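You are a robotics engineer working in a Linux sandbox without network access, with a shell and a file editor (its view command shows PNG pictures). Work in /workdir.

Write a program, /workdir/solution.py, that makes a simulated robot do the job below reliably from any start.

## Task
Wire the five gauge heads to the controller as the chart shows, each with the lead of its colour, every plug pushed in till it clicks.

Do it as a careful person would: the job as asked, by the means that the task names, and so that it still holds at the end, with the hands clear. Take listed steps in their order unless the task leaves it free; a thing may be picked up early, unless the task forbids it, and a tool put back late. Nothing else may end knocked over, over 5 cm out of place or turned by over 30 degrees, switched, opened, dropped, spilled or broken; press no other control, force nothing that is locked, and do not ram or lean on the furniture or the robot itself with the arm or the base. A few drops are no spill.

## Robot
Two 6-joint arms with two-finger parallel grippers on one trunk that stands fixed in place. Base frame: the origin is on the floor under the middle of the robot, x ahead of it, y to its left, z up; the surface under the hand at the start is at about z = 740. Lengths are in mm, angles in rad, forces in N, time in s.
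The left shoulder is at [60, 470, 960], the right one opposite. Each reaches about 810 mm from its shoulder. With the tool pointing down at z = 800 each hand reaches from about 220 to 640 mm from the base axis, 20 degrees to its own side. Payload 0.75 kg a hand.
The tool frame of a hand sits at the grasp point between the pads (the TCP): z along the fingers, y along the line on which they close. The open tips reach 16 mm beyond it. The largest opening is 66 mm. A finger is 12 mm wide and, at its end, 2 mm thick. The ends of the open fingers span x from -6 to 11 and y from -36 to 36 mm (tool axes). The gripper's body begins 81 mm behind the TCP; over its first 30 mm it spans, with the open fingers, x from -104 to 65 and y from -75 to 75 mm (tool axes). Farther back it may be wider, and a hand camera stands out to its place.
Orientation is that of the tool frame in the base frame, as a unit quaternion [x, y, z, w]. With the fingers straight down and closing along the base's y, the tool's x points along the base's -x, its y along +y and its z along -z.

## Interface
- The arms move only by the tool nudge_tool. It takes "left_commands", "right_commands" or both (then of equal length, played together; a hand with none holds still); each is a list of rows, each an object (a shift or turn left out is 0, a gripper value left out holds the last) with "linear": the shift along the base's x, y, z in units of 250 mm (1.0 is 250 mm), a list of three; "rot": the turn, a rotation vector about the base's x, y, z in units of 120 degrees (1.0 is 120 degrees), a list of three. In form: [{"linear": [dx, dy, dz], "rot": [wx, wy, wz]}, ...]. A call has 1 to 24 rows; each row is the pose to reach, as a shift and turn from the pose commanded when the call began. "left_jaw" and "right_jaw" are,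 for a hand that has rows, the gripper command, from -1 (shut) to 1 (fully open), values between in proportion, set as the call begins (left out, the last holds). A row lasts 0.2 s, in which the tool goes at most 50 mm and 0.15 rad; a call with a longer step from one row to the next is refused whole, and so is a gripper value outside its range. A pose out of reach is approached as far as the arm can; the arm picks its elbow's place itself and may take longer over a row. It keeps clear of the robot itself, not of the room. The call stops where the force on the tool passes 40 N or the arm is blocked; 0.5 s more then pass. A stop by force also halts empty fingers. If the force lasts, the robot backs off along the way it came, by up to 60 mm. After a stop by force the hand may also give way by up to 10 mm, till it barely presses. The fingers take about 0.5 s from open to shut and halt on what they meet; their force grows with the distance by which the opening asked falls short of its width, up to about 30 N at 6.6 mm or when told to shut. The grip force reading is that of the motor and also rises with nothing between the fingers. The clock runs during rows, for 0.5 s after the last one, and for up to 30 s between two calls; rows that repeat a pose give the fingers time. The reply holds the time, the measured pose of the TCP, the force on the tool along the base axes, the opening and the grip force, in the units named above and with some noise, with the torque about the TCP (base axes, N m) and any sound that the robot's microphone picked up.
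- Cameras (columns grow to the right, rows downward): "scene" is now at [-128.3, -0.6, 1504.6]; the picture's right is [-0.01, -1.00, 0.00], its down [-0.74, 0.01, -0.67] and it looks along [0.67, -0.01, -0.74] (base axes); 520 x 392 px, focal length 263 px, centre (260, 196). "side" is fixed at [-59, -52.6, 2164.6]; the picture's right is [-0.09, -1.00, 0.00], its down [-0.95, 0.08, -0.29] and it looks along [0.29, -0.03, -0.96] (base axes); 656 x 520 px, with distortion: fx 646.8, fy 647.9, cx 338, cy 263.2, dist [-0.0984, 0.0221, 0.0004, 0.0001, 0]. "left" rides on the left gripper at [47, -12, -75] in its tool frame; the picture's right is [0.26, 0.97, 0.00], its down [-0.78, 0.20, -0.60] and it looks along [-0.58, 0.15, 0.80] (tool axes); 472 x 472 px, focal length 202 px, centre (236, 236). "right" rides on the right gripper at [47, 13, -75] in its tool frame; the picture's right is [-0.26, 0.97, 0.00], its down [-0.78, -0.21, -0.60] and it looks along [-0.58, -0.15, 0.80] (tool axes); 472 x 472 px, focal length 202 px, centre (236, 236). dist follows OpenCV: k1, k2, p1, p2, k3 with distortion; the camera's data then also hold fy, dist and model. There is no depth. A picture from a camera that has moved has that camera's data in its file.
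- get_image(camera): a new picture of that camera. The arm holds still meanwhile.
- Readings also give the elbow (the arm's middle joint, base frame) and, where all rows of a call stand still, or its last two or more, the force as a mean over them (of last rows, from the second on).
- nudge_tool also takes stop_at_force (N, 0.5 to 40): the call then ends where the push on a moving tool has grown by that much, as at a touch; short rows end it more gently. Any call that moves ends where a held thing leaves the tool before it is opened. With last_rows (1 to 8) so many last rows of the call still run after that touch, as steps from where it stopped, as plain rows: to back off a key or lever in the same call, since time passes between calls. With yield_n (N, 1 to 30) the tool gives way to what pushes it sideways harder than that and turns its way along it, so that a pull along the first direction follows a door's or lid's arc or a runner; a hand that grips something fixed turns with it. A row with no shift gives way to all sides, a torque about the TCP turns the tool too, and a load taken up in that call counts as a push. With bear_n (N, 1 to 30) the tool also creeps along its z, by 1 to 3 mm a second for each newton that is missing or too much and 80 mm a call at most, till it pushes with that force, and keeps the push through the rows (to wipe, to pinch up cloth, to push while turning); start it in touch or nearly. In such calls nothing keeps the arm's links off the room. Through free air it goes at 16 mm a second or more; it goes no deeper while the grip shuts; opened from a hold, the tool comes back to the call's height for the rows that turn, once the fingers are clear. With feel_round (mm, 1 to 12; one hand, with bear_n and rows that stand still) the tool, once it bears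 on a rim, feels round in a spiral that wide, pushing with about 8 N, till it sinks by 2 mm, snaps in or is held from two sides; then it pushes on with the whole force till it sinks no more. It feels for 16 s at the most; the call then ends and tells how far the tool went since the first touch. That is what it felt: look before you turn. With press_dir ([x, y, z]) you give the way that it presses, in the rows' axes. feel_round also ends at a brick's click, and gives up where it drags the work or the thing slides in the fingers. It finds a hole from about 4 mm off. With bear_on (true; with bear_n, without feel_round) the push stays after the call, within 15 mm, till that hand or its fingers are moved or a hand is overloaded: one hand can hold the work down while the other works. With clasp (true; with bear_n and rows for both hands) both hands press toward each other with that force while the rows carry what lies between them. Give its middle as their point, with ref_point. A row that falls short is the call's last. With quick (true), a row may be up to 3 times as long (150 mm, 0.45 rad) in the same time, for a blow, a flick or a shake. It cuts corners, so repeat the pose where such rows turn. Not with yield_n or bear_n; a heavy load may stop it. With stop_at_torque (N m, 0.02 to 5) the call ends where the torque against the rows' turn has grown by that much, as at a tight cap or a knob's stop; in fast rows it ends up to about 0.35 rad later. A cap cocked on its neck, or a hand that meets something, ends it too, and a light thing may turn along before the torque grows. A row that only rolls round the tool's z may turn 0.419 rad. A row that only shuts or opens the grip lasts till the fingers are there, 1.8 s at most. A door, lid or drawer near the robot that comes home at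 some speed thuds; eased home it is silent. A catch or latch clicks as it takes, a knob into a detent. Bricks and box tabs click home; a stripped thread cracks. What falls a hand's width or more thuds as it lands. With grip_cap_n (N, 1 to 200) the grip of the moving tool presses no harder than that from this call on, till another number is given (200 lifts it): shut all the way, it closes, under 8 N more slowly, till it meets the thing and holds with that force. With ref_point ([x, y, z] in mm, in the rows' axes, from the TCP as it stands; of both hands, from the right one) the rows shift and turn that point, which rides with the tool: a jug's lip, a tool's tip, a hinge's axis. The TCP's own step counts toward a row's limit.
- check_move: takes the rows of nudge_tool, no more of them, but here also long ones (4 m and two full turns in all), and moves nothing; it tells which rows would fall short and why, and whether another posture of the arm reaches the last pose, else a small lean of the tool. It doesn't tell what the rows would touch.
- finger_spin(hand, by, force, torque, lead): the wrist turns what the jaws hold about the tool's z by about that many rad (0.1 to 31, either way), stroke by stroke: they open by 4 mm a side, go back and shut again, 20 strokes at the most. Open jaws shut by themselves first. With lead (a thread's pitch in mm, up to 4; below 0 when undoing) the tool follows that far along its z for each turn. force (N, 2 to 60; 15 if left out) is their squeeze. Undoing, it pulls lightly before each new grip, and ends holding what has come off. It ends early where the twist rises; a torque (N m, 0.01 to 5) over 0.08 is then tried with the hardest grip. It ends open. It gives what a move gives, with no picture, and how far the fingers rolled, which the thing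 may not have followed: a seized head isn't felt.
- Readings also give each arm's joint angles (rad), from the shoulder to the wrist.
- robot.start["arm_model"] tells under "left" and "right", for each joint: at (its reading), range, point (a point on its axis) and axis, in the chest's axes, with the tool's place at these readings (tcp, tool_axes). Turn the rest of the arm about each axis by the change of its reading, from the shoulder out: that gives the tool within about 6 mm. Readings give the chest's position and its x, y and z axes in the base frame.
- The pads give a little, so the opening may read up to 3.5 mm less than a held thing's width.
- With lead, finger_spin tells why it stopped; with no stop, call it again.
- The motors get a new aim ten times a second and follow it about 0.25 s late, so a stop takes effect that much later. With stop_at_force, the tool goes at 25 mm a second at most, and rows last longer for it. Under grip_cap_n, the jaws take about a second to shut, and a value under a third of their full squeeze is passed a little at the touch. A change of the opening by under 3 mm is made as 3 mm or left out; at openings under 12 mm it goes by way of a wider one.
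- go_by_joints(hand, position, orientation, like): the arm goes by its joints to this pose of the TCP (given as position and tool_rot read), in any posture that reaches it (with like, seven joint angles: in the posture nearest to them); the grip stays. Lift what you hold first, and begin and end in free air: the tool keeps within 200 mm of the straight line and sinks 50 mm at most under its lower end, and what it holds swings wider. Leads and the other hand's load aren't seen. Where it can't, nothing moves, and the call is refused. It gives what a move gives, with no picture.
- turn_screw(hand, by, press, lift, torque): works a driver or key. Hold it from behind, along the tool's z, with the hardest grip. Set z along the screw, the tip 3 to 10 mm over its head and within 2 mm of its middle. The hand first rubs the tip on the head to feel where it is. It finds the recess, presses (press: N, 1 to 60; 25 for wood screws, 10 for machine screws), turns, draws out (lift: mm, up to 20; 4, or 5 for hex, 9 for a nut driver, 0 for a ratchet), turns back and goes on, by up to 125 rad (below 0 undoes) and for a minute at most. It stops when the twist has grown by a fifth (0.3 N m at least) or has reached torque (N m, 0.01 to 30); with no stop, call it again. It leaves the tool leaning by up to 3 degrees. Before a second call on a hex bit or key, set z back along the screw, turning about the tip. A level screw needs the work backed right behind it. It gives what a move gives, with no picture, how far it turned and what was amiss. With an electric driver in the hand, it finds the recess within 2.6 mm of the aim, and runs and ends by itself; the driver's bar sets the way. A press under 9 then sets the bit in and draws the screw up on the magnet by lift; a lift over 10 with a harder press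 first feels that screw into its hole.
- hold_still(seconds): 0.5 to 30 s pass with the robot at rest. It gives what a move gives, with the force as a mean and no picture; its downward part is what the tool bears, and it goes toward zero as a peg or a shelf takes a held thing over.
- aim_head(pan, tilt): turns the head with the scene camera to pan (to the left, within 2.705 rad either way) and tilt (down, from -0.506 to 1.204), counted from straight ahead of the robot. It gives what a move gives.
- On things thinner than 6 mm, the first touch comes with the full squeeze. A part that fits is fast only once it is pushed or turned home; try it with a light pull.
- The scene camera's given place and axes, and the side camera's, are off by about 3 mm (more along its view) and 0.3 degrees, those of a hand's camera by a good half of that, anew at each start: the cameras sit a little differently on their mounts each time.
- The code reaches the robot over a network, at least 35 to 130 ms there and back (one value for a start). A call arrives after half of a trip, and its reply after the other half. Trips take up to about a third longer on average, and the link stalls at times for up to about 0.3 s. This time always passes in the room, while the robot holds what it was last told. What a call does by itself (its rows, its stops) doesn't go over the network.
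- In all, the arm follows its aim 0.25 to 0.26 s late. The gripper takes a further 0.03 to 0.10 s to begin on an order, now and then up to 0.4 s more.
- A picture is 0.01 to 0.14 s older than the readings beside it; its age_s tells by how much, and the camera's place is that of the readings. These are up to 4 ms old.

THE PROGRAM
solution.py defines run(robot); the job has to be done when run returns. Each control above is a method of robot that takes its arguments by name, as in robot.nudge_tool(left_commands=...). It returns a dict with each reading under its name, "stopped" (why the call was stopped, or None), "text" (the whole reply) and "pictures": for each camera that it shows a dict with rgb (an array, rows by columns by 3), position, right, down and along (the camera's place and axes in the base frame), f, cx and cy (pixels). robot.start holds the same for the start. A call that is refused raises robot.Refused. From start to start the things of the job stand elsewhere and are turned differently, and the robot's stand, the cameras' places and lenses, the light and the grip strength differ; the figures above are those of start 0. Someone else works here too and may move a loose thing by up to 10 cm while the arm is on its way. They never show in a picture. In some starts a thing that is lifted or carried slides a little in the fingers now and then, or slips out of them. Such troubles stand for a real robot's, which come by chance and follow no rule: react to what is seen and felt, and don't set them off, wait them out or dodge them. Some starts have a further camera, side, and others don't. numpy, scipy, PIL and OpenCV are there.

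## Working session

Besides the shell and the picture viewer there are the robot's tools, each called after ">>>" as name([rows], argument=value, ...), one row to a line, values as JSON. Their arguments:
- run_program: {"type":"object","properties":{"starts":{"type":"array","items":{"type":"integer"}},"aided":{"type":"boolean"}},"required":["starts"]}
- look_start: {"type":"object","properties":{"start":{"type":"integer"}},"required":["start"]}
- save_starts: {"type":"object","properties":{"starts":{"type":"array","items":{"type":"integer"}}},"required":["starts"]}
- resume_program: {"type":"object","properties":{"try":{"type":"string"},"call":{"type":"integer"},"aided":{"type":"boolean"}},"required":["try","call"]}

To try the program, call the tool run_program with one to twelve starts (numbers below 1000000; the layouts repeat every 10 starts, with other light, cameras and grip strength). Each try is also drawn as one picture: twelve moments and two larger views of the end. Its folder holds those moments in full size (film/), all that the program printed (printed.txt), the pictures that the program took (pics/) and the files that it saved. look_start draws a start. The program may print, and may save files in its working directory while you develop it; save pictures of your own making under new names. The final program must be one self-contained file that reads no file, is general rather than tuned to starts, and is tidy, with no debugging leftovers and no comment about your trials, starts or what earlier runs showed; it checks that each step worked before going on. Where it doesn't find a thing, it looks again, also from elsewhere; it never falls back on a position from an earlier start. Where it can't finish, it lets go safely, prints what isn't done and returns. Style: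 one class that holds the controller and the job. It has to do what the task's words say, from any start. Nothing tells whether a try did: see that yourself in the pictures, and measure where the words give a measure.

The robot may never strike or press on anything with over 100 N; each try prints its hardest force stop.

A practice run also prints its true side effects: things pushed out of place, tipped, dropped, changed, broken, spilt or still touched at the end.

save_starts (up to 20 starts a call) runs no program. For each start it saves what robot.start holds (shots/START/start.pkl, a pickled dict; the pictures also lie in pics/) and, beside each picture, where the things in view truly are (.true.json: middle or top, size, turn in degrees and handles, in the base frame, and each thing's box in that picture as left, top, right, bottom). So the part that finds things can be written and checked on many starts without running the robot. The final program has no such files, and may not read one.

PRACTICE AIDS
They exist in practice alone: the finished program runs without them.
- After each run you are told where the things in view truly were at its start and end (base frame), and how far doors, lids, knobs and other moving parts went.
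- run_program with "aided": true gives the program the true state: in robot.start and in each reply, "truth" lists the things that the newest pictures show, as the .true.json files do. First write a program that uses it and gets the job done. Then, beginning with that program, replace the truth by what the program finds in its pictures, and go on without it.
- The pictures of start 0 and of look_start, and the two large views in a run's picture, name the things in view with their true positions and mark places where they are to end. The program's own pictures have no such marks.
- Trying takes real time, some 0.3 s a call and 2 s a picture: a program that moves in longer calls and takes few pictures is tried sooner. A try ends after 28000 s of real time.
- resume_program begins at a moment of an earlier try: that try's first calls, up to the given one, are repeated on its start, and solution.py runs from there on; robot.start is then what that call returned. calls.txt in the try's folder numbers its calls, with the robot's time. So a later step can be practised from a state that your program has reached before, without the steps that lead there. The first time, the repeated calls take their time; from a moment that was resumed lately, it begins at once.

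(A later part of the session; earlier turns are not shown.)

```bash
cd /workdir; ls; wc -l src/*
```

```text
atlas.py
ba.py
ba2.py
ba3.py
build.py
core.py
dev.py
dviews.py
e1.py
e2.py
e3.py
e4.py
e5.py
e6.py
e7.py
e8.py
e9.py
ecommon.py
front.py
geo.py
ink.png
kin.py
lib.py
lsv.py
mk.sh
pics
plugfit.py
runs
shots
solution.py
src
start0
t1.py
t10.py
t11.py
t12.py
t13.py
t14.py
t15.py
t16.py
t17.py
t18.py
t19.py
t2.py
t20.py
t21.py
t22.py
t23.py
t24.py
t25.py
t26.py
t27.py
t28.py
t29.py
t3.py
t30.py
t31.py
t32.py
t33.py
t34.py
t35.py
t4.py
t5.py
t6.py
t7.py
t8.py
t9.py
tmp
tools.py
viewrun.py
vw.py
  132 src/00_head.py
  208 src/10_arm.py
  326 src/20_see.py
   67 src/22_chart.py
  148 src/25_table.py
  147 src/30_plan.py
  357 src/40_job.py
 1385 total
```

```bash
cd /workdir; cat src/00_head.py src/10_arm.py
```

```text
"""Wire five gauge heads to their controller with two arms and their cameras.

Poses are 4 x 4 matrices in the base frame; lengths are in mm, angles in rad unless
a name says degrees. The rig's frame has its origin in the middle of socket CH3,
x into the sockets and y to the left. A plug's frame has its origin in the middle of
its body, x towards its nose and z across its thin side.
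"""
import base64
from types import SimpleNamespace

import cv2
import numpy as np
from scipy.ndimage import gaussian_filter1d
from scipy.spatial.transform import Rotation

HANDS = ('left', 'right')
SIDE = {'left': 1, 'right': -1}
JOINTS = [0, 1, 3, 4, 5, 6]

# The bench, the rig and the leads as built.
GAUGES = {'A': 310, 'B': 240, 'C': 170, 'D': -170, 'E': -240}
CHANNELS = {'CH1': 84, 'CH2': 42, 'CH3': 0, 'CH4': -42, 'CH5': -84}
SOCKETS = {**GAUGES, **CHANNELS}
TABLE = 740.
SOCKET_HEIGHT = 55.
BODY = np.array([15., 8., 7.])
NOSE = 11.
TIP = BODY[0] + NOSE
COLOURS = ('red', 'blue', 'yellow', 'green', 'white')
SPAN = 490.  # the farthest that a lead's plugs are taken apart
# What a hand must not touch: boxes in the rig's frame (from, to), and the robot's own front edge (x, z).
RIG_BOXES = [((0, -114, -55), (90, 114, 40)), ((24, -275, -55), (80, 345, -28)), ((65, -335, -55), (200, 405, 45)),
             ((160, -500, -55), (400, 600, 280))] + [((0, y - 23, -25), (70, y + 23, 31)) for y in GAUGES.values()]
LEDGE = (177., 834.)
# The chart's form: the height of its middle row, its lean in degrees, and its rows' places up the sheet.
CHART_HEIGHT, CHART_LEAN, CHART_ROWS = 878., 33., (68, 34, 0, -34, -68)

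# The lettering of the rig's front, three pixels to the millimetre, as a PNG.
FRONT_SCALE, FRONT_LEFT, FRONT_TOP = 3., 345., 44.
FRONT_INK = @INK@
# Parts of the front that are matched one by one: y, z, half width, half height.
PATCHES = np.array(
    [p for y in GAUGES.values() for p in
     [(y, 0, 10, 7), (y, 17, 11, 9), (y + 9, -16.5, 9, 5.5), (y - 9, -16.5, 9, 5.5)]]
    + [p for y in CHANNELS.values() for p in [(y, 0, 10, 8), (y + 6, 24, 12, 8), (y - 12, 24, 7, 8)]]
    + [(y, -39.5, 11, 6) for y in range(90, -91, -20)])

# Sections of a finger along the tool's z: z, x from and to, y from and to beyond its pad.
FINGER = [(16.5, -4, 5.5, 0, 2), (0, -9, 9.5, 0, 9), (-38, -23, 21, 2, 22), (-50, -30, 30, 3, 25),
          (-57, -29, 29, 3, 26), (-60, -23, 22, 4, 26), (-75, -23, 22, 4, 26)]
# The rest of the hand as boxes in the tool's frame: the rail, two cameras and the wrist.
HAND_BOXES = [((-25, -76, -96), (20, 76, -73)), ((40, -30, -90), (65, 30, -68)), ((-110, -28, -140), (-50, 28, -97)),
              ((-35, -35, -200), (35, 35, -96))]
# The joints' stiffness in N mm to the rad, and where to aim beside a socket's middle (y, z), try after try.
STIFFNESS = 1000. * np.array([220, 220, 340, 600, 600, 600])
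OFFSETS = [(0, .5), (0, .5), (0, 1.8), (1.3, .5), (-1.3, .5), (0, -1)]
# The left hand's places for looking over the table (x, y, z, yaw, tilt); the first is also where it waits.
LOOKOUTS = [(375, 410, 975, -15, -14), (378, 115, 985, -15, -14), (460, 115, 935, -15, 4), (460, 400, 935, -15, 4)]
SPARE_LOOKOUTS = [(x, y, 865, yaw, tilt) for x, yaw, tilt in ((290, 20, -5), (370, -40, 0), (420, 10, 15))
                  for y in (500, 350, 200, 50)]
# The map of the table: mm to a cell, and the cells' places.
CELL = 2.
MAP_X, MAP_Y = np.arange(170, 560, CELL), np.arange(-700, 660, CELL)
SURE = 1.  # the score from which a shape on the table is taken for a plug without a second look


def frame(position=(0, 0, 0), rotation=np.eye(3)):
    pose = np.eye(4)
    pose[:3, :3], pose[:3, 3] = rotation, position
    return pose


def turn(axes, *degrees):
    return Rotation.from_euler(axes, degrees if len(axes) > 1 else degrees[0], degrees=True).as_matrix()


def apply(pose, points):
    return np.asarray(points, float) @ pose[:3, :3].T + pose[:3, 3]


def inverse(pose):
    return frame(-pose[:3, 3] @ pose[:3, :3], pose[:3, :3].T)


def moved(pose, step):
    """The pose shifted by step[:3] and turned about its own origin by step[3:]."""
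    step = np.asarray(step, float)
    rotation = cv2.Rodrigues(step[3:])[0] if len(step) > 3 else np.eye(3)
    return frame(pose[:3, 3] + step[:3], rotation @ pose[:3, :3])


def gap(start, end):
    """The step that moves one pose onto another."""
    rotation = Rotation.from_matrix(end[:3, :3] @ start[:3, :3].T)
    return np.r_[end[:3, 3] - start[:3, 3], rotation.as_rotvec()]


def heading(pose):
    return np.degrees(np.arctan2(pose[1, 0], pose[0, 0]))


def grid(*axes):
    return np.stack(np.meshgrid(*axes, indexing='ij'), -1).reshape(-1, len(axes))


def tool_frame(position, yaw=0., tilt=0., lean=0.):
    """Fingers down, their ends swung by tilt towards yaw and by lean to its left."""
    return frame(position, turn('ZXY', yaw, lean, -tilt) @ np.diag([-1., 1., -1.]))


def project(view, points, pose=None):
    pose = view.pose if pose is None else pose
    local = (np.asarray(points, float) - pose[:3, 3]) @ pose[:3, :3]
    return local[..., :2] / np.maximum(local[..., 2:], 1e-3) * view.f + view.centre


def pixel_rates(view, points, pose, pivot):
    """How the points' pixels change as they are moved about the pivot: n x 2 x 6."""
    local = (points - pose[:3, 3]) @ pose[:3, :3]
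    depth = local[:, 2, None, None]
    rates = view.f / depth * (pose[:3, :2].T - local[:, :2, None] / depth * pose[:3, 2])
    return np.concatenate([rates, np.cross((points - pivot)[:, None], rates)], 2)


def sample(image, pixels):
    return cv2.remap(image, pixels.astype(np.float32), None, cv2.INTER_LINEAR)


def peak(before, at, after):
    return np.clip(0.5 * (before - after) / (before - 2 * at + after - 1e-9), -1, 1)


class Wiring:
    """The controller of both arms and the wiring job."""

    def __init__(self, robot):
        self.robot = robot
        self.reply = robot.start
        self.clicks = 0
        self.arms = {hand: self.arm_model(hand) for hand in HANDS}
        self.ink = cv2.imdecode(np.frombuffer(base64.b64decode(FRONT_INK), np.uint8), cv2.IMREAD_GRAYSCALE)
        self.front = self.front_picture(self.ink)
        self.plug_parts = self.plug_model()
        self.hull, self.hull_side = self.hand_model()
        self.cover = {colour: np.zeros((len(MAP_X), len(MAP_Y)), np.float32) for colour in COLOURS}
        self.loose = []
        self.seated = {}
        self.failed = {colour: [] for colour in COLOURS}
        self.sightings = []
        self.errors = np.zeros(40)
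        self.errors_prior = np.zeros(40)
        self.spread = np.r_[10, 12, 3, .015, [.04] * 4, 2 * ([.04] * 6 + [1.5] * 3 + [.003] * 3 + [2.] * 3 + [0])]
        self.rig = None

    # ----------------------------------------------------------------- the arms

    def arm_model(self, hand):
        start = self.robot.start
        model = start['arm_model'][hand]
        chest = frame(start['chest position'], Rotation.from_matrix(np.array(start['chest axes']).T).as_matrix())
        axes = np.array(model['axis'])[JOINTS] @ chest[:3, :3].T
        tool = self.read_tool(hand)
        arm = SimpleNamespace(
            rest=np.array(model['at'])[JOINTS], limits=np.array(model['range'])[JOINTS],
            points=apply(chest, np.array(model['point'])[JOINTS]),
            axes=axes / np.linalg.norm(axes, axis=1)[:, None],
            tool=chest @ frame(model['tcp'], Rotation.from_matrix(np.array(model['tool_axes']).T).as_matrix()),
            mount=inverse(tool) @ self.camera_pose(start['pictures'][hand]),
            errors=slice(8, 23) if hand == 'left' else slice(24, 39),
            lag=np.array([[-2, -40, -12, 0, -3, 0], [2, -5, 0, 0, -3, 0]]) / 1000,
            way=np.ones(6), command=tool, width=start[hand + '_grip_width'])
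        arm.joints = arm.rest.copy()
        arm.aim = arm.rest.copy()
        return arm

    def read_tool(self, hand):
        return frame(self.reply[hand + '_position'], Rotation.from_quat(self.reply[hand + '_tool_rot']).as_matrix())

    def forward(self, hand, joints):
        """The tool's pose at these joint angles, and its rates of change with them."""
        arm = self.arms[hand]
        rotation, shift = np.eye(3), np.zeros(3)
        axes, points = np.empty((6, 3)), np.empty((6, 3))
        for k in range(6):
            axes[k], points[k] = rotation @ arm.axes[k], rotation @ arm.points[k] + shift
            rotation = rotation @ cv2.Rodrigues(arm.axes[k] * (joints[k] - arm.rest[k]))[0]
            shift = points[k] - rotation @ arm.points[k]
        pose = frame(shift, rotation) @ arm.tool
        return pose, np.vstack([np.cross(axes, pose[:3, 3] - points).T, axes.T])

    def solve_joints(self, hand, pose, joints, model=None):
        """Joint angles near the given ones for a pose, and by how much they miss it."""
        model = model or self.forward
        limits = self.arms[hand].limits
        weight = np.array([1, 1, 1, 200, 200, 200.])
        for _ in range(30):
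            reached, rates = model(hand, joints)[:2]
            miss = gap(reached, pose) * weight
            if np.abs(miss).max() < 0.01:
                break
            rates = rates * weight[:, None]
            step = np.linalg.solve(rates.T @ rates + 4 * np.eye(6), rates.T @ miss)
            joints = np.clip(joints + step * min(1, 0.4 / np.abs(step).max()), limits[:, 0], limits[:, 1])
        return joints, np.linalg.norm(miss)

    def true_forward(self, hand, joints):
        """As forward, with the errors that the cameras have found; also the joints' loads."""
        errors = self.errors[self.arms[hand].errors]
        pose, rates = self.forward(hand, joints)
        load = (rates[2] + np.cross(rates[3:].T, -110 * pose[:3, 2])[:, 2])[1:5] / 1000
        pose, rates = self.forward(hand, joints + errors[:6] + np.r_[0, self.errors[4:8] * load, 0])
        return moved(pose, errors[12:15]), rates, load

    def tool(self, hand):
        return self.true_forward(hand, self.arms[hand].joints)[0]

    def mount(self, hand):
        arm = self.arms[hand]
        return moved(arm.mount, self.errors[arm.errors][6:12])

    def call(self, control, **arguments):
        """Run one of the robot's controls and take in its readings; tell whether it was accepted."""
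        try:
            self.reply = getattr(self.robot, control)(**arguments)
        except self.robot.Refused:
            return False
        self.clicks += any(word in str(self.reply.get('heard')) for word in ('snap', 'click'))
        for hand, arm in self.arms.items():
            joints = np.array(self.reply[hand + '_joint angles'])[JOINTS]
            pose, rates = self.forward(hand, joints)
            weight = np.array([12, 12, 12, 1500, 1500, 1500.])
            rates = rates * weight[:, None]
            miss = gap(pose, self.read_tool(hand)) * weight
            arm.joints = joints + np.linalg.solve(rates.T @ rates + 1600. ** 2 * np.eye(6), rates.T @ miss)
            arm.width = self.reply[hand + '_grip_width']
        return True

    def wait(self, seconds=0.5):
        self.call('hold_still', seconds=seconds)

    def send(self, hand, poses, opening=None, **options):
        """Command these poses of the read tool in turn; tell whether the arm went unstopped."""
        arm = self.arms[hand]
        if opening is not None:
            options[hand + '_jaw'] = float(np.clip(opening / 33 - 1, -1, 1))
        for first in range(0, len(poses), 24):
            part = poses[first:first + 24]
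            steps = [gap(arm.command, pose) for pose in part]
            rows = [{'linear': (s[:3] / 250).tolist(), 'rot': (s[3:] / np.radians(120)).tolist()} for s in steps]
            if not self.call('nudge_tool', **{hand + '_commands': rows}, **options):
                return False
            if self.reply['stopped'] or 'out of reach' in self.reply['text']:
                arm.command, arm.aim = self.read_tool(hand), arm.joints
                self.recover(hand)
                return False
            arm.command = part[-1]
            for pose in part[2::3] + part[-1:]:
                arm.aim = self.solve_joints(hand, pose, arm.aim)[0]
        return True

    def aim_at(self, hand, aim):
        """Command these joint angles, near the present ones; tell whether the arm went unstopped."""
        arm = self.arms[hand]
        aim = np.clip(aim, arm.limits[:, 0] + 0.005, arm.limits[:, 1] - 0.005)
        pose = self.forward(hand, aim)[0]
        if not self.call('go_by_joints', hand=hand, position=pose[:3, 3].tolist(), like=np.insert(aim, 2, 0).tolist(),
                         orientation=Rotation.from_matrix(pose[:3, :3]).as_quat().tolist()):
            return False
        arm.command, arm.aim = (self.read_tool(hand), arm.joints) if self.reply['stopped'] else (pose, aim)
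        return not self.reply['stopped']

    def recover(self, hand):
        """Command the pose that the arm has, so that it presses on nothing and the command is known."""
        arm = self.arms[hand]
        self.aim_at(hand, arm.joints + arm.lag.mean(0))

    @staticmethod
    def line(start, end, pace=40., least=1):
        step = gap(start, end)
        count = int(np.ceil(max(np.linalg.norm(step[:3]) / pace, np.linalg.norm(step[3:]) / 0.13, least)))
        return [moved(start, step * k / count) for k in range(1, count + 1)]

    def swing(self, hand, start, end, hop, pace, model):
        """Poses along a straight way of the joints, lifted by hop in the middle."""
        def poses(count):
            return [moved(model(hand, start + (end - start) * share)[0], [0, 0, hop * np.sin(np.pi * share)])
                    for share in np.linspace(0, 1, count + 1)]

        trial = poses(20)
        steps = np.array([gap(*pair) for pair in zip(trial, trial[1:])])
        rows = max(np.linalg.norm(steps[:, :3], axis=1).max() / pace, np.linalg.norm(steps[:, 3:], axis=1).max() / 0.13)
        return poses(int(20 * rows) + 1)[1:]

    def drive(self, hand, joints, opening=None, pace=40., least=1, hop=None):
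        """Bring the joints to these readings, allowing for and learning their friction."""
        arm = self.arms[hand]
        before = arm.joints
        need = joints - before
        moving = np.abs(need) > 0.0004
        way = np.where(moving, np.sign(need), arm.way)
        side = (way > 0).astype(int), np.arange(6)
        aim = np.where(moving, joints + arm.lag[side], arm.aim)
        aim = np.clip(aim, arm.limits[:, 0] + 0.005, arm.limits[:, 1] - 0.005)
        if hop is None:
            path = self.line(arm.command, self.forward(hand, aim)[0], pace, least)
        else:
            path = self.swing(hand, arm.aim, aim, hop, pace, self.forward)
        if not self.send(hand, path, opening):
            return False
        went = (arm.joints - before) * way
        surprise = arm.aim - arm.joints - arm.lag[side]
        gain = np.where(went > 0.001, [.5, .7, .5, .3, .3, .3], [.7, 1, .7, .3, .3, .3]) * moving
        change = np.clip(gain * surprise, -0.02, 0.02)
        arm.lag[side] += change
        arm.lag[1 - side[0], side[1]] += change * [.5, 0, .3, 1, 1, 1]
        arm.way = way
        return True

    def joints_for(self, hand, pose, joints=None):
        """The readings at which the tool truly has this pose, or None if there are none."""
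        joints = self.arms[hand].joints if joints is None else joints
        start = self.true_forward(hand, joints)[0]
        for between in self.line(start, pose, 120.)[2:-1:3] + [pose]:
            joints, miss = self.solve_joints(hand, between, joints, self.true_forward)
        return joints if miss < 1 else None

    def go(self, hand, pose, opening=None, pace=40., within=None):
        """Move the tool straight to a true pose, and correct it till it is within so many mm."""
        for attempt in range(4):
            joints = self.joints_for(hand, pose)
            if joints is None or not self.drive(hand, joints, opening, pace, 1 + (attempt > 0)):
                return False
            if within is None or np.linalg.norm(gap(self.tool(hand), pose)[:3]) < within:
                break
        return True

    def grip(self, hand, opening):
        self.send(hand, [self.arms[hand].command] * 2, opening)
        return self.arms[hand].width
```

```bash
cd /workdir; cat src/20_see.py
```

```text
    # -------------------------------------------------------------- the cameras

    @staticmethod
    def camera_pose(picture):
        axes = np.array([picture['right'], picture['down'], picture['along']]).T
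        return frame(picture['position'], Rotation.from_matrix(axes).as_matrix())

    def look(self, camera):
        """A new picture with the true pose of its camera and the mask of what no finger hides."""
        if camera in HANDS:
            self.wait()
        picture = self.robot.get_image(camera=camera)['pictures'][camera]
        return self.view_of(camera, picture)

    def view_of(self, camera, picture):
        view = SimpleNamespace(camera=camera, rgb=np.ascontiguousarray(picture['rgb']), f=picture['f'],
                               centre=np.array([picture['cx'], picture['cy']]) - 0.5,
                               pose=self.camera_pose(picture))
        view.free = np.ones(view.rgb.shape[:2], np.uint8)
        if camera in HANDS:
            arm = self.arms[camera]
            read = view.pose @ inverse(arm.mount)
            read[:3, 3] = self.reply[camera + '_position']
            view.joints = self.solve_joints(camera, read, arm.joints)[0]
            view.tool = self.true_forward(camera, view.joints)[0]
            view.pose = view.tool @ self.mount(camera)
            view.fingers = {side: self.finger_mask(view, side * (arm.width / 2 + 0.3)) for side in (1, -1)}
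            view.free -= cv2.dilate(view.fingers[1] | view.fingers[-1], np.ones((5, 5)))
        return view

    def finger_mask(self, view, pad):
        mask = np.zeros(view.rgb.shape[:2], np.uint8)
        rings = [[(x, pad + np.sign(pad) * y, ring[0]) for x in ring[1:3] for y in ring[3:]] for ring in FINGER]
        for lower, upper in zip(rings, rings[1:]):
            corners = project(view, lower + upper, self.mount(view.camera))
            cv2.fillConvexPoly(mask, cv2.convexHull(np.clip(corners, -5000, 5000).round().astype(np.int32)), 1)
        return mask

    # ------------------------------------------------------------------ the rig

    @staticmethod
    def search(view, marks, places, height):
        """Starting from the best of these places (x, y, yaw), where marks (x, y, z, shade) match a picture."""
        x, y, z, shade = np.array(marks).T
        light = np.sqrt(view.rgb.min(2).astype(np.float32))
        for size in (3, 1, 0):
            scores = []
            for part in np.array_split(places, len(places) // 5000 + 1):
                cos, sin = np.cos(part[:, 2:]), np.sin(part[:, 2:])
                pixels = project(view, np.stack([part[:, :1] + cos * x - sin * y, part[:, 1:2] + sin * x + cos * y,
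                                                 height + z + 0 * cos], -1))
                free = sample(view.free, pixels)
                seen, wanted = (free * (values - (values * free).sum(1, keepdims=True) / (free.sum(1, keepdims=True) + 1e-6))
                                for values in (sample(light, pixels), shade))
                scores.append((seen * wanted).sum(1) / (np.linalg.norm(seen, axis=1) + 1e-6) / np.linalg.norm(shade - shade.mean()))
            scores = np.concatenate(scores)
            best = places[scores.argmax()]
            places = best + size * grid(*[np.arange(-4, 5)] * 3) * [1, 1, 0.004]
        return best if scores.max() > 0.5 else None

    def find_rig(self, view):
        """The rig's place (x, y, yaw) from the head's picture, by its five white gauge heads."""
        marks = [(x, y, 40, .1) for x in (10, 40, 70) for y in range(-100, 101, 20)]
        for y in GAUGES.values():
            marks += [(x, y + d, 30, 1) for x in (5, 15, 30, 45, 54) for d in (-17, 17)]
            marks += [(x, y + d, 30, 1) for x in (5, 54) for d in (-8, 0, 8)]
            marks += [(0, y + d, z, .8) for z in (-15, 0, 15) for d in (-17, 17)]
            marks += [(x, y + d, z, 0) for x, z in ((0, -35), (0, -48), (-25, -55)) for d in (-17, -8, 0, 8, 17)]
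            marks += [(72, y + d, 30, 0) for d in (-17, 17)]
            marks += [(x, y + d, 30, 0) for x in (5, 17, 30, 42, 54) for d in (-35, 35)]
        places = grid(np.arange(420, 660, 12.), np.arange(-300, 300, 10.), np.radians(np.arange(-16, 17, 4.)))
        return self.search(view, marks, places, TABLE + SOCKET_HEIGHT)

    @staticmethod
    def front_picture(ink):
        height, width = ink.shape
        fine = np.full((4 * height, 4 * width), 0.12, np.float32)
        boxes = [(0, -6, 114, 46, .2)] + [(y, 3, 22.6, 27.3, .8) for y in GAUGES.values()]
        boxes += [(y, 0, *box) for y in SOCKETS.values() for box in ((7.4, 5.4, .58), (6.4, 4.4, .03))]
        for y, z, wide, high, shade in boxes:
            edges = np.array([FRONT_TOP - z - high, FRONT_TOP - z + high, FRONT_LEFT - y - wide, FRONT_LEFT - y + wide])
            top, bottom, left, right = np.round((edges * FRONT_SCALE + .5) * 4).astype(int)
            fine[top:bottom, left:right] = shade
        on_gauge = np.abs(FRONT_LEFT - np.arange(width) / FRONT_SCALE) > 130
        plain = cv2.resize(fine, (width, height), interpolation=cv2.INTER_AREA)
        return np.where(ink > 0, np.where(on_gauge, .08, .7), plain).astype(np.float32)

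    def match_front(self, view, pose, reach):
        """For each patch in view, its likeness at all shifts up to reach; pose is in the rig's frame."""
        lens = np.array([[view.f, 0, view.centre[0]], [0, view.f, view.centre[1]], [0, 0, 1]])
        plane = np.array([[0, 0, 0], [-1 / FRONT_SCALE, 0, FRONT_LEFT], [0, -1 / FRONT_SCALE, FRONT_TOP]])
        plane[:, 2] -= pose[:3, 3]
        warp, size = lens @ pose[:3, :3].T @ plane, self.front.shape[::-1]
        grey = cv2.cvtColor(view.rgb, cv2.COLOR_RGB2GRAY).astype(np.float32)
        margin = int(reach * FRONT_SCALE)
        flat = np.pad(cv2.warpPerspective(grey, warp, size, flags=cv2.INTER_CUBIC | cv2.WARP_INVERSE_MAP),
                      margin, 'edge')
        free = cv2.warpPerspective(view.free, warp, size, flags=cv2.INTER_NEAREST | cv2.WARP_INVERSE_MAP)
        matches = []
        for y, z, wide, high in PATCHES:
            point = np.array([0, y, z])
            edges = np.array([FRONT_TOP - z - high, FRONT_TOP - z + high, FRONT_LEFT - y - wide, FRONT_LEFT - y + wide])
            top, bottom, left, right = np.round(edges * FRONT_SCALE).astype(int) + [0, 1, 0, 1]
            pixels = project(view, point + np.array([[0, 0, 0], [0, 1, 0], [0, 0, 1]]), pose)
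            detail = np.linalg.norm(pixels[1:] - pixels[0], axis=1)
            if ((point - pose[:3, 3]) @ pose[:3, 2] < 30 or detail.min() < 0.45
                    or free[top:bottom, left:right].mean() < (0.97 if reach < 5 else 0.3)):
                continue
            blur = 0.75 * FRONT_SCALE / detail
            patch = cv2.GaussianBlur(self.front[top - 9:bottom + 9, left - 9:right + 9], (0, 0), blur[0], None, blur[1])
            around = flat[top:bottom + 2 * margin, left:right + 2 * margin]
            matches.append((point, cv2.matchTemplate(around, patch[9:-9, 9:-9], cv2.TM_CCOEFF_NORMED)))
        return matches

    def front_points(self, view, pose, reach):
        points, pixels, scores = [], [], []
        for point, match in self.match_front(view, pose, reach):
            middle = len(match) // 2
            row, column = np.unravel_index(match.argmax(), match.shape)
            if match[row, column] > 0.62 and 0 < min(row, column) and max(row, column) < 2 * middle:
                shift = [0, column + peak(*match[row, column - 1:column + 2]) - middle,
                         row + peak(*match[row - 1:row + 2, column]) - middle]
                points.append(point)
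                pixels.append(project(view, point - np.array(shift) / FRONT_SCALE, pose))
                scores.append(match[row, column])
        return np.array(points), np.array(pixels), np.array(scores)

    def fit_front(self, view, reach, doubt):
        """The camera's pose in the rig's frame, from the front's lettering and sockets."""
        expected = inverse(self.rig) @ view.pose
        starts, stages = [expected], [(4.5, 1.), (3, .4), (1.7, .25)]
        if reach > 5:
            matches = self.match_front(view, expected, reach)
            if not matches:
                return None
            slack = int(reach / 5 * FRONT_SCALE) * 2 + 1
            votes = sum(cv2.dilate(np.maximum(match, 0) ** 3, np.ones((slack, slack))) for _, match in matches)
            votes, starts = cv2.GaussianBlur(votes, (0, 0), slack / 3), []
            for _ in range(4):
                row, column = np.unravel_index(votes.argmax(), votes.shape)
                starts.append(moved(expected, np.r_[0, column - len(votes) // 2, row - len(votes) // 2] / FRONT_SCALE))
                cv2.circle(votes, (int(column), int(row)), int(7 * FRONT_SCALE), 0, -1)
            stages.insert(0, (min(reach, 8), 2.))
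        best, prior = None, np.linalg.inv(doubt)
        for pose in starts:
            for search, noise in stages:
                points, pixels, scores = self.front_points(view, pose, search)
                if len(points) < 2:
                    break
                for _ in range(6):
                    misses = project(view, points, pose) - pixels
                    weight = 1 / noise / np.sqrt(1 + (misses ** 2).sum(1) / (2 * noise) ** 2)
                    rates = -(pixel_rates(view, points, pose, pose[:3, 3]) * weight[:, None, None]).reshape(-1, 6)
                    rest = (misses * weight[:, None]).ravel()
                    pose = moved(pose, -np.linalg.solve(rates.T @ rates + prior,
                                                        rates.T @ rest + prior @ gap(expected, pose)))
            else:
                good = np.linalg.norm(misses, axis=1) < 0.9
                score = (scores[good] - 0.5).sum()
                if best is None or score > best.score:
                    best = SimpleNamespace(pose=pose, score=score, count=good.sum(), rates=rates, rest=rest,
                                           points=points[good], pixels=pixels[good])
        return best

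    def camera_in_rig(self, hand, joints):
        """Where the model puts a hand's camera in the rig's frame, and how that changes with the errors."""
        tool, rates, load = self.true_forward(hand, joints)
        camera = tool @ self.mount(hand)
        rates[:3] += np.cross(rates[3:].T, camera[:3, 3] - tool[:3, 3]).T
        change = np.zeros((6, len(self.errors)))
        change[:3, :3] = -np.eye(3)
        change[:, 3] = np.r_[np.cross(camera[:3, 3] - self.rig[:3, 3], [0, 0, 1]), 0, 0, -1]
        change[:, 4:8] = rates[:, 1:5] * load
        change[:, self.arms[hand].errors] = np.hstack([rates, np.kron(np.eye(2), tool[:3, :3]), np.eye(6)[:, :3]])
        return inverse(self.rig) @ camera, np.kron(np.eye(2), self.rig[:3, :3].T) @ change

    def calibrate(self):
        """Fit the rig's place and the errors of the arms' readings to all sightings of the rig."""
        for _ in range(4):
            self.rig = frame(self.errors[:3], turn('z', np.degrees(self.errors[3])))
            normal = np.diag(1 / np.maximum(self.spread, 1e-3) ** 2)
            pull = normal @ (self.errors - self.errors_prior)
            for seen in self.sightings:
                pose, change = self.camera_in_rig(seen.hand, seen.joints)
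                rest, rates = seen.rest + seen.rates @ gap(seen.pose, pose), seen.rates @ change
                seen.misfit = np.linalg.norm(rest)
                weight = 1 / (1 + (seen.misfit / 6) ** 2) if seen.settled else 1
                normal, pull = normal + weight * rates.T @ rates, pull + weight * rates.T @ rest
            self.errors = self.errors - np.linalg.solve(normal, pull)
        self.rig = frame(self.errors[:3], turn('z', np.degrees(self.errors[3])))
        self.doubt = np.linalg.inv(normal)
        for seen in self.sightings:
            seen.settled = True

    def sight_rig(self, view, least=4):
        """Find the rig in a hand's picture and learn from it. Gives the rig's pose as that picture shows it."""
        hand = view.camera
        change = self.camera_in_rig(hand, view.joints)[1]
        scatter = np.diag([.35] * 3 + [.0015] * 3) ** 2
        doubt = change @ self.doubt @ change.T + 4 * scatter
        blur = np.sqrt(np.trace(doubt[:3, :3]) + 130 ** 2 * np.trace(doubt[3:, 3:]))
        fit = self.fit_front(view, min(2 * blur, 30), doubt)
        if fit is None or fit.count < least:
            return None
        basis, rates = np.linalg.qr(fit.rates)
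        whiten = np.linalg.inv(np.linalg.cholesky(np.eye(len(rates)) + rates @ scatter @ rates.T))
        self.sightings.append(SimpleNamespace(hand=hand, joints=view.joints, pose=fit.pose, settled=False,
                                              rates=whiten @ rates, rest=whiten @ basis.T @ fit.rest))
        self.calibrate()
        view.tool = self.true_forward(hand, view.joints)[0]
        view.pose, view.front = view.tool @ self.mount(hand), fit
        return view.pose @ inverse(fit.pose)

    # ---------------------------------------------------------------- the plugs

    @staticmethod
    def plug_model():
        """Points whose convex hulls are a plug's body, its boot, its cable's start and its nose's top."""
        corner = np.array([d for d in grid(*[[0, .4, 1, 2.4]] * 3) if d.max() > 2] + [np.ones(3)])
        corner = BODY - 2.1 + 2.1 * corner / np.linalg.norm(corner, axis=1)[:, None]
        angles = np.arange(24) * np.pi / 12

        def ring(x, radius):
            return np.c_[np.full(24, x), radius * np.cos(angles), radius * np.sin(angles)]

        return [(corner * grid(*[[-1, 1]] * 3)[:, None]).reshape(-1, 3), np.r_[ring(-15, 5.05), ring(-27, 2.85)],
                np.r_[ring(-27, 4), ring(-41, 7)], grid([BODY[0], TIP], [-5.95, 5.95], [3.95])]

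    @staticmethod
    def likeness(rgb, colour):
        """How much each pixel looks like a lead of this colour, from 0 to 1."""
        smooth = cv2.GaussianBlur(rgb.astype(np.float32), (0, 0), 0.6)
        red, green, blue = smooth.transpose(2, 0, 1)
        light = smooth.max(2) + 14
        if colour == 'white':
            strength = smooth.min(2)
            ground = cv2.morphologyEx(cv2.morphologyEx(strength, cv2.MORPH_CLOSE, np.ones((11, 11))), cv2.MORPH_OPEN, np.ones((45, 45)))
            strength = strength - ground
            like = (strength / (265 - ground) - 0.22) / 0.2 - 12 * np.maximum(np.ptp(smooth, axis=2) / light - 0.2, 0)
        else:
            strength, least, full = {
                'red': (red - np.maximum(green, blue) - 1.2 * np.maximum(green - blue, 0), .08, .3),
                'green': (green - np.maximum(red, blue), .04, .18),
                'blue': (blue - np.maximum(red, green), .07, .2),
                'yellow': (np.minimum(red, green) - blue - 0.8 * np.maximum(red - green, 0), .1, .26)}[colour]
            like = (strength / light - least) / (full - least)
        share = strength / np.maximum(cv2.dilate(strength, np.ones((5, 5))), 6)
        return np.clip(like, 0, 1) * np.clip((share - 0.2) / 0.4, 0, 1)

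    def shade(self, rgb, colour):
        """A picture that falls off at the edge of a plug of this colour, also where a white one lies in shadow."""
        if colour == 'white':
            return cv2.GaussianBlur(rgb.astype(np.float32), (0, 0), 0.6).min(2) / 60
        return self.likeness(rgb, colour)

    def outline(self, view, plug):
        """Points of a plug's outline in a picture: in its own frame, their pixels, normals and part."""
        hulls = []
        for part in self.plug_parts:
            pixels = project(view, apply(plug, part))
            order = cv2.convexHull(pixels.astype(np.float32), returnPoints=False)[:, 0]
            hulls.append((part[order], pixels[order]))
        found = []
        for index in (0, 1, 3):
            points, pixels = hulls[index]
            edges = np.roll(pixels, -1, 0) - pixels
            lengths = np.linalg.norm(edges, axis=1) + 1e-9
            ends = np.r_[0, np.cumsum(lengths)]
            along = np.linspace(0, ends[-1], int(np.clip(ends[-1] / 1.5, 8, 120)) + 2)[1:-1]
            edge = np.searchsorted(ends, along) - 1
            share = ((along - ends[edge]) / lengths[edge])[:, None]
            points = points[edge] + (np.roll(points, -1, 0) - points)[edge] * share
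            normals = edges[edge][:, ::-1] * [1, -1] / lengths[edge, None]
            spots = pixels[edge] + edges[edge] * share
            normals *= np.sign(((spots - pixels.mean(0)) * normals).sum(1))[:, None]
            keep = np.ones(len(spots), bool)
            for other, (_, hull) in enumerate(hulls):
                if other != index and (index, other) != (0, 3):
                    hull = hull.astype(np.float32)
                    keep &= [cv2.pointPolygonTest(hull, spot, True) < -1.2 for spot in spots.tolist()]
            found.append((points[keep], spots[keep], normals[keep], np.full(keep.sum(), index)))
        return [np.concatenate(column) for column in zip(*found)]

    @staticmethod
    def find_edges(image, spots, normals, reach):
        """Along each normal, the offset and strength of the best edge: a fall, or any change of colour."""
        offsets = np.arange(-reach - 2, reach + 2.01, 0.25)
        profiles = sample(image, spots[:, None] + normals[:, None] * offsets[:, None])
        slope = 4 * gaussian_filter1d(profiles, 2.4, axis=1, order=1)
        slope = -slope if slope.ndim == 2 else np.linalg.norm(slope, axis=2)
        merit = slope * np.exp(-0.5 * (offsets / reach / 1.2) ** 2)
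        merit[:, :8] = merit[:, -8:] = -1
        merit[:, 1:-1][(slope[:, 1:-1] < slope[:, :-2]) | (slope[:, 1:-1] < slope[:, 2:])] = -1
        rows, best = np.arange(len(spots)), np.clip(merit.argmax(1), 1, len(offsets) - 2)
        fine = peak(slope[rows, best - 1], slope[rows, best], slope[rows, best + 1])
        return offsets[best] + 0.25 * fine, np.where(merit[rows, best] > 0, slope[rows, best], 0)

    def fit_plug(self, view, like, expected, spread, free, start=None, reaches=(8, 5, 3, 2)):
        """Fit a plug's outline to a picture; spread is how far it may be from the expected pose, in its axes."""
        axes = np.kron(np.eye(2), expected[:3, :3])
        prior = axes @ np.diag(1 / np.square(spread)) @ axes.T
        plug, colours = expected if start is None else start, view.rgb.astype(np.float32)
        for reach in (*reaches, 1.2, 1.2):
            points, spots, normals, parts = self.outline(view, plug)
            if len(spots) < 8:
                return None
            visible = sample(free.astype(np.float32), spots[None])[0] > 0.99
            if reach > 1.5:
                offsets, strength = self.find_edges(like, spots, normals, reach)
                use, noise = visible & (strength > 0.08) & (parts < 3), reach / 5
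            else:
                offsets, strength = self.find_edges(colours, spots, normals, reach)
                use, noise = visible & (strength > 9), 0.25
            if use.sum() < 8:
                return None
            points, targets, normals = points[use], (spots + normals * offsets[:, None])[use], normals[use]
            for _ in range(3):
                placed = apply(plug, points)
                misses = ((project(view, placed) - targets) * normals).sum(1)
                rates = (pixel_rates(view, placed, view.pose, plug[:3, 3]) * normals[..., None]).sum(1)
                weight = 1 / (1 + (misses / noise / 1.5) ** 2) / noise ** 2 / 3
                normal = rates.T @ (rates * weight[:, None]) + prior
                plug = moved(plug, -np.linalg.solve(normal, rates.T @ (weight * misses) + prior @ gap(expected, plug)))
        agree = np.abs(misses) < 0.6
        quality, nose = (agree[part[use]].sum() / max(1, (visible & part).sum()) for part in (parts < 3, parts == 3))
        return SimpleNamespace(pose=plug, quality=quality, nose=nose, shown=visible[parts < 3].mean(), edges=targets)
```

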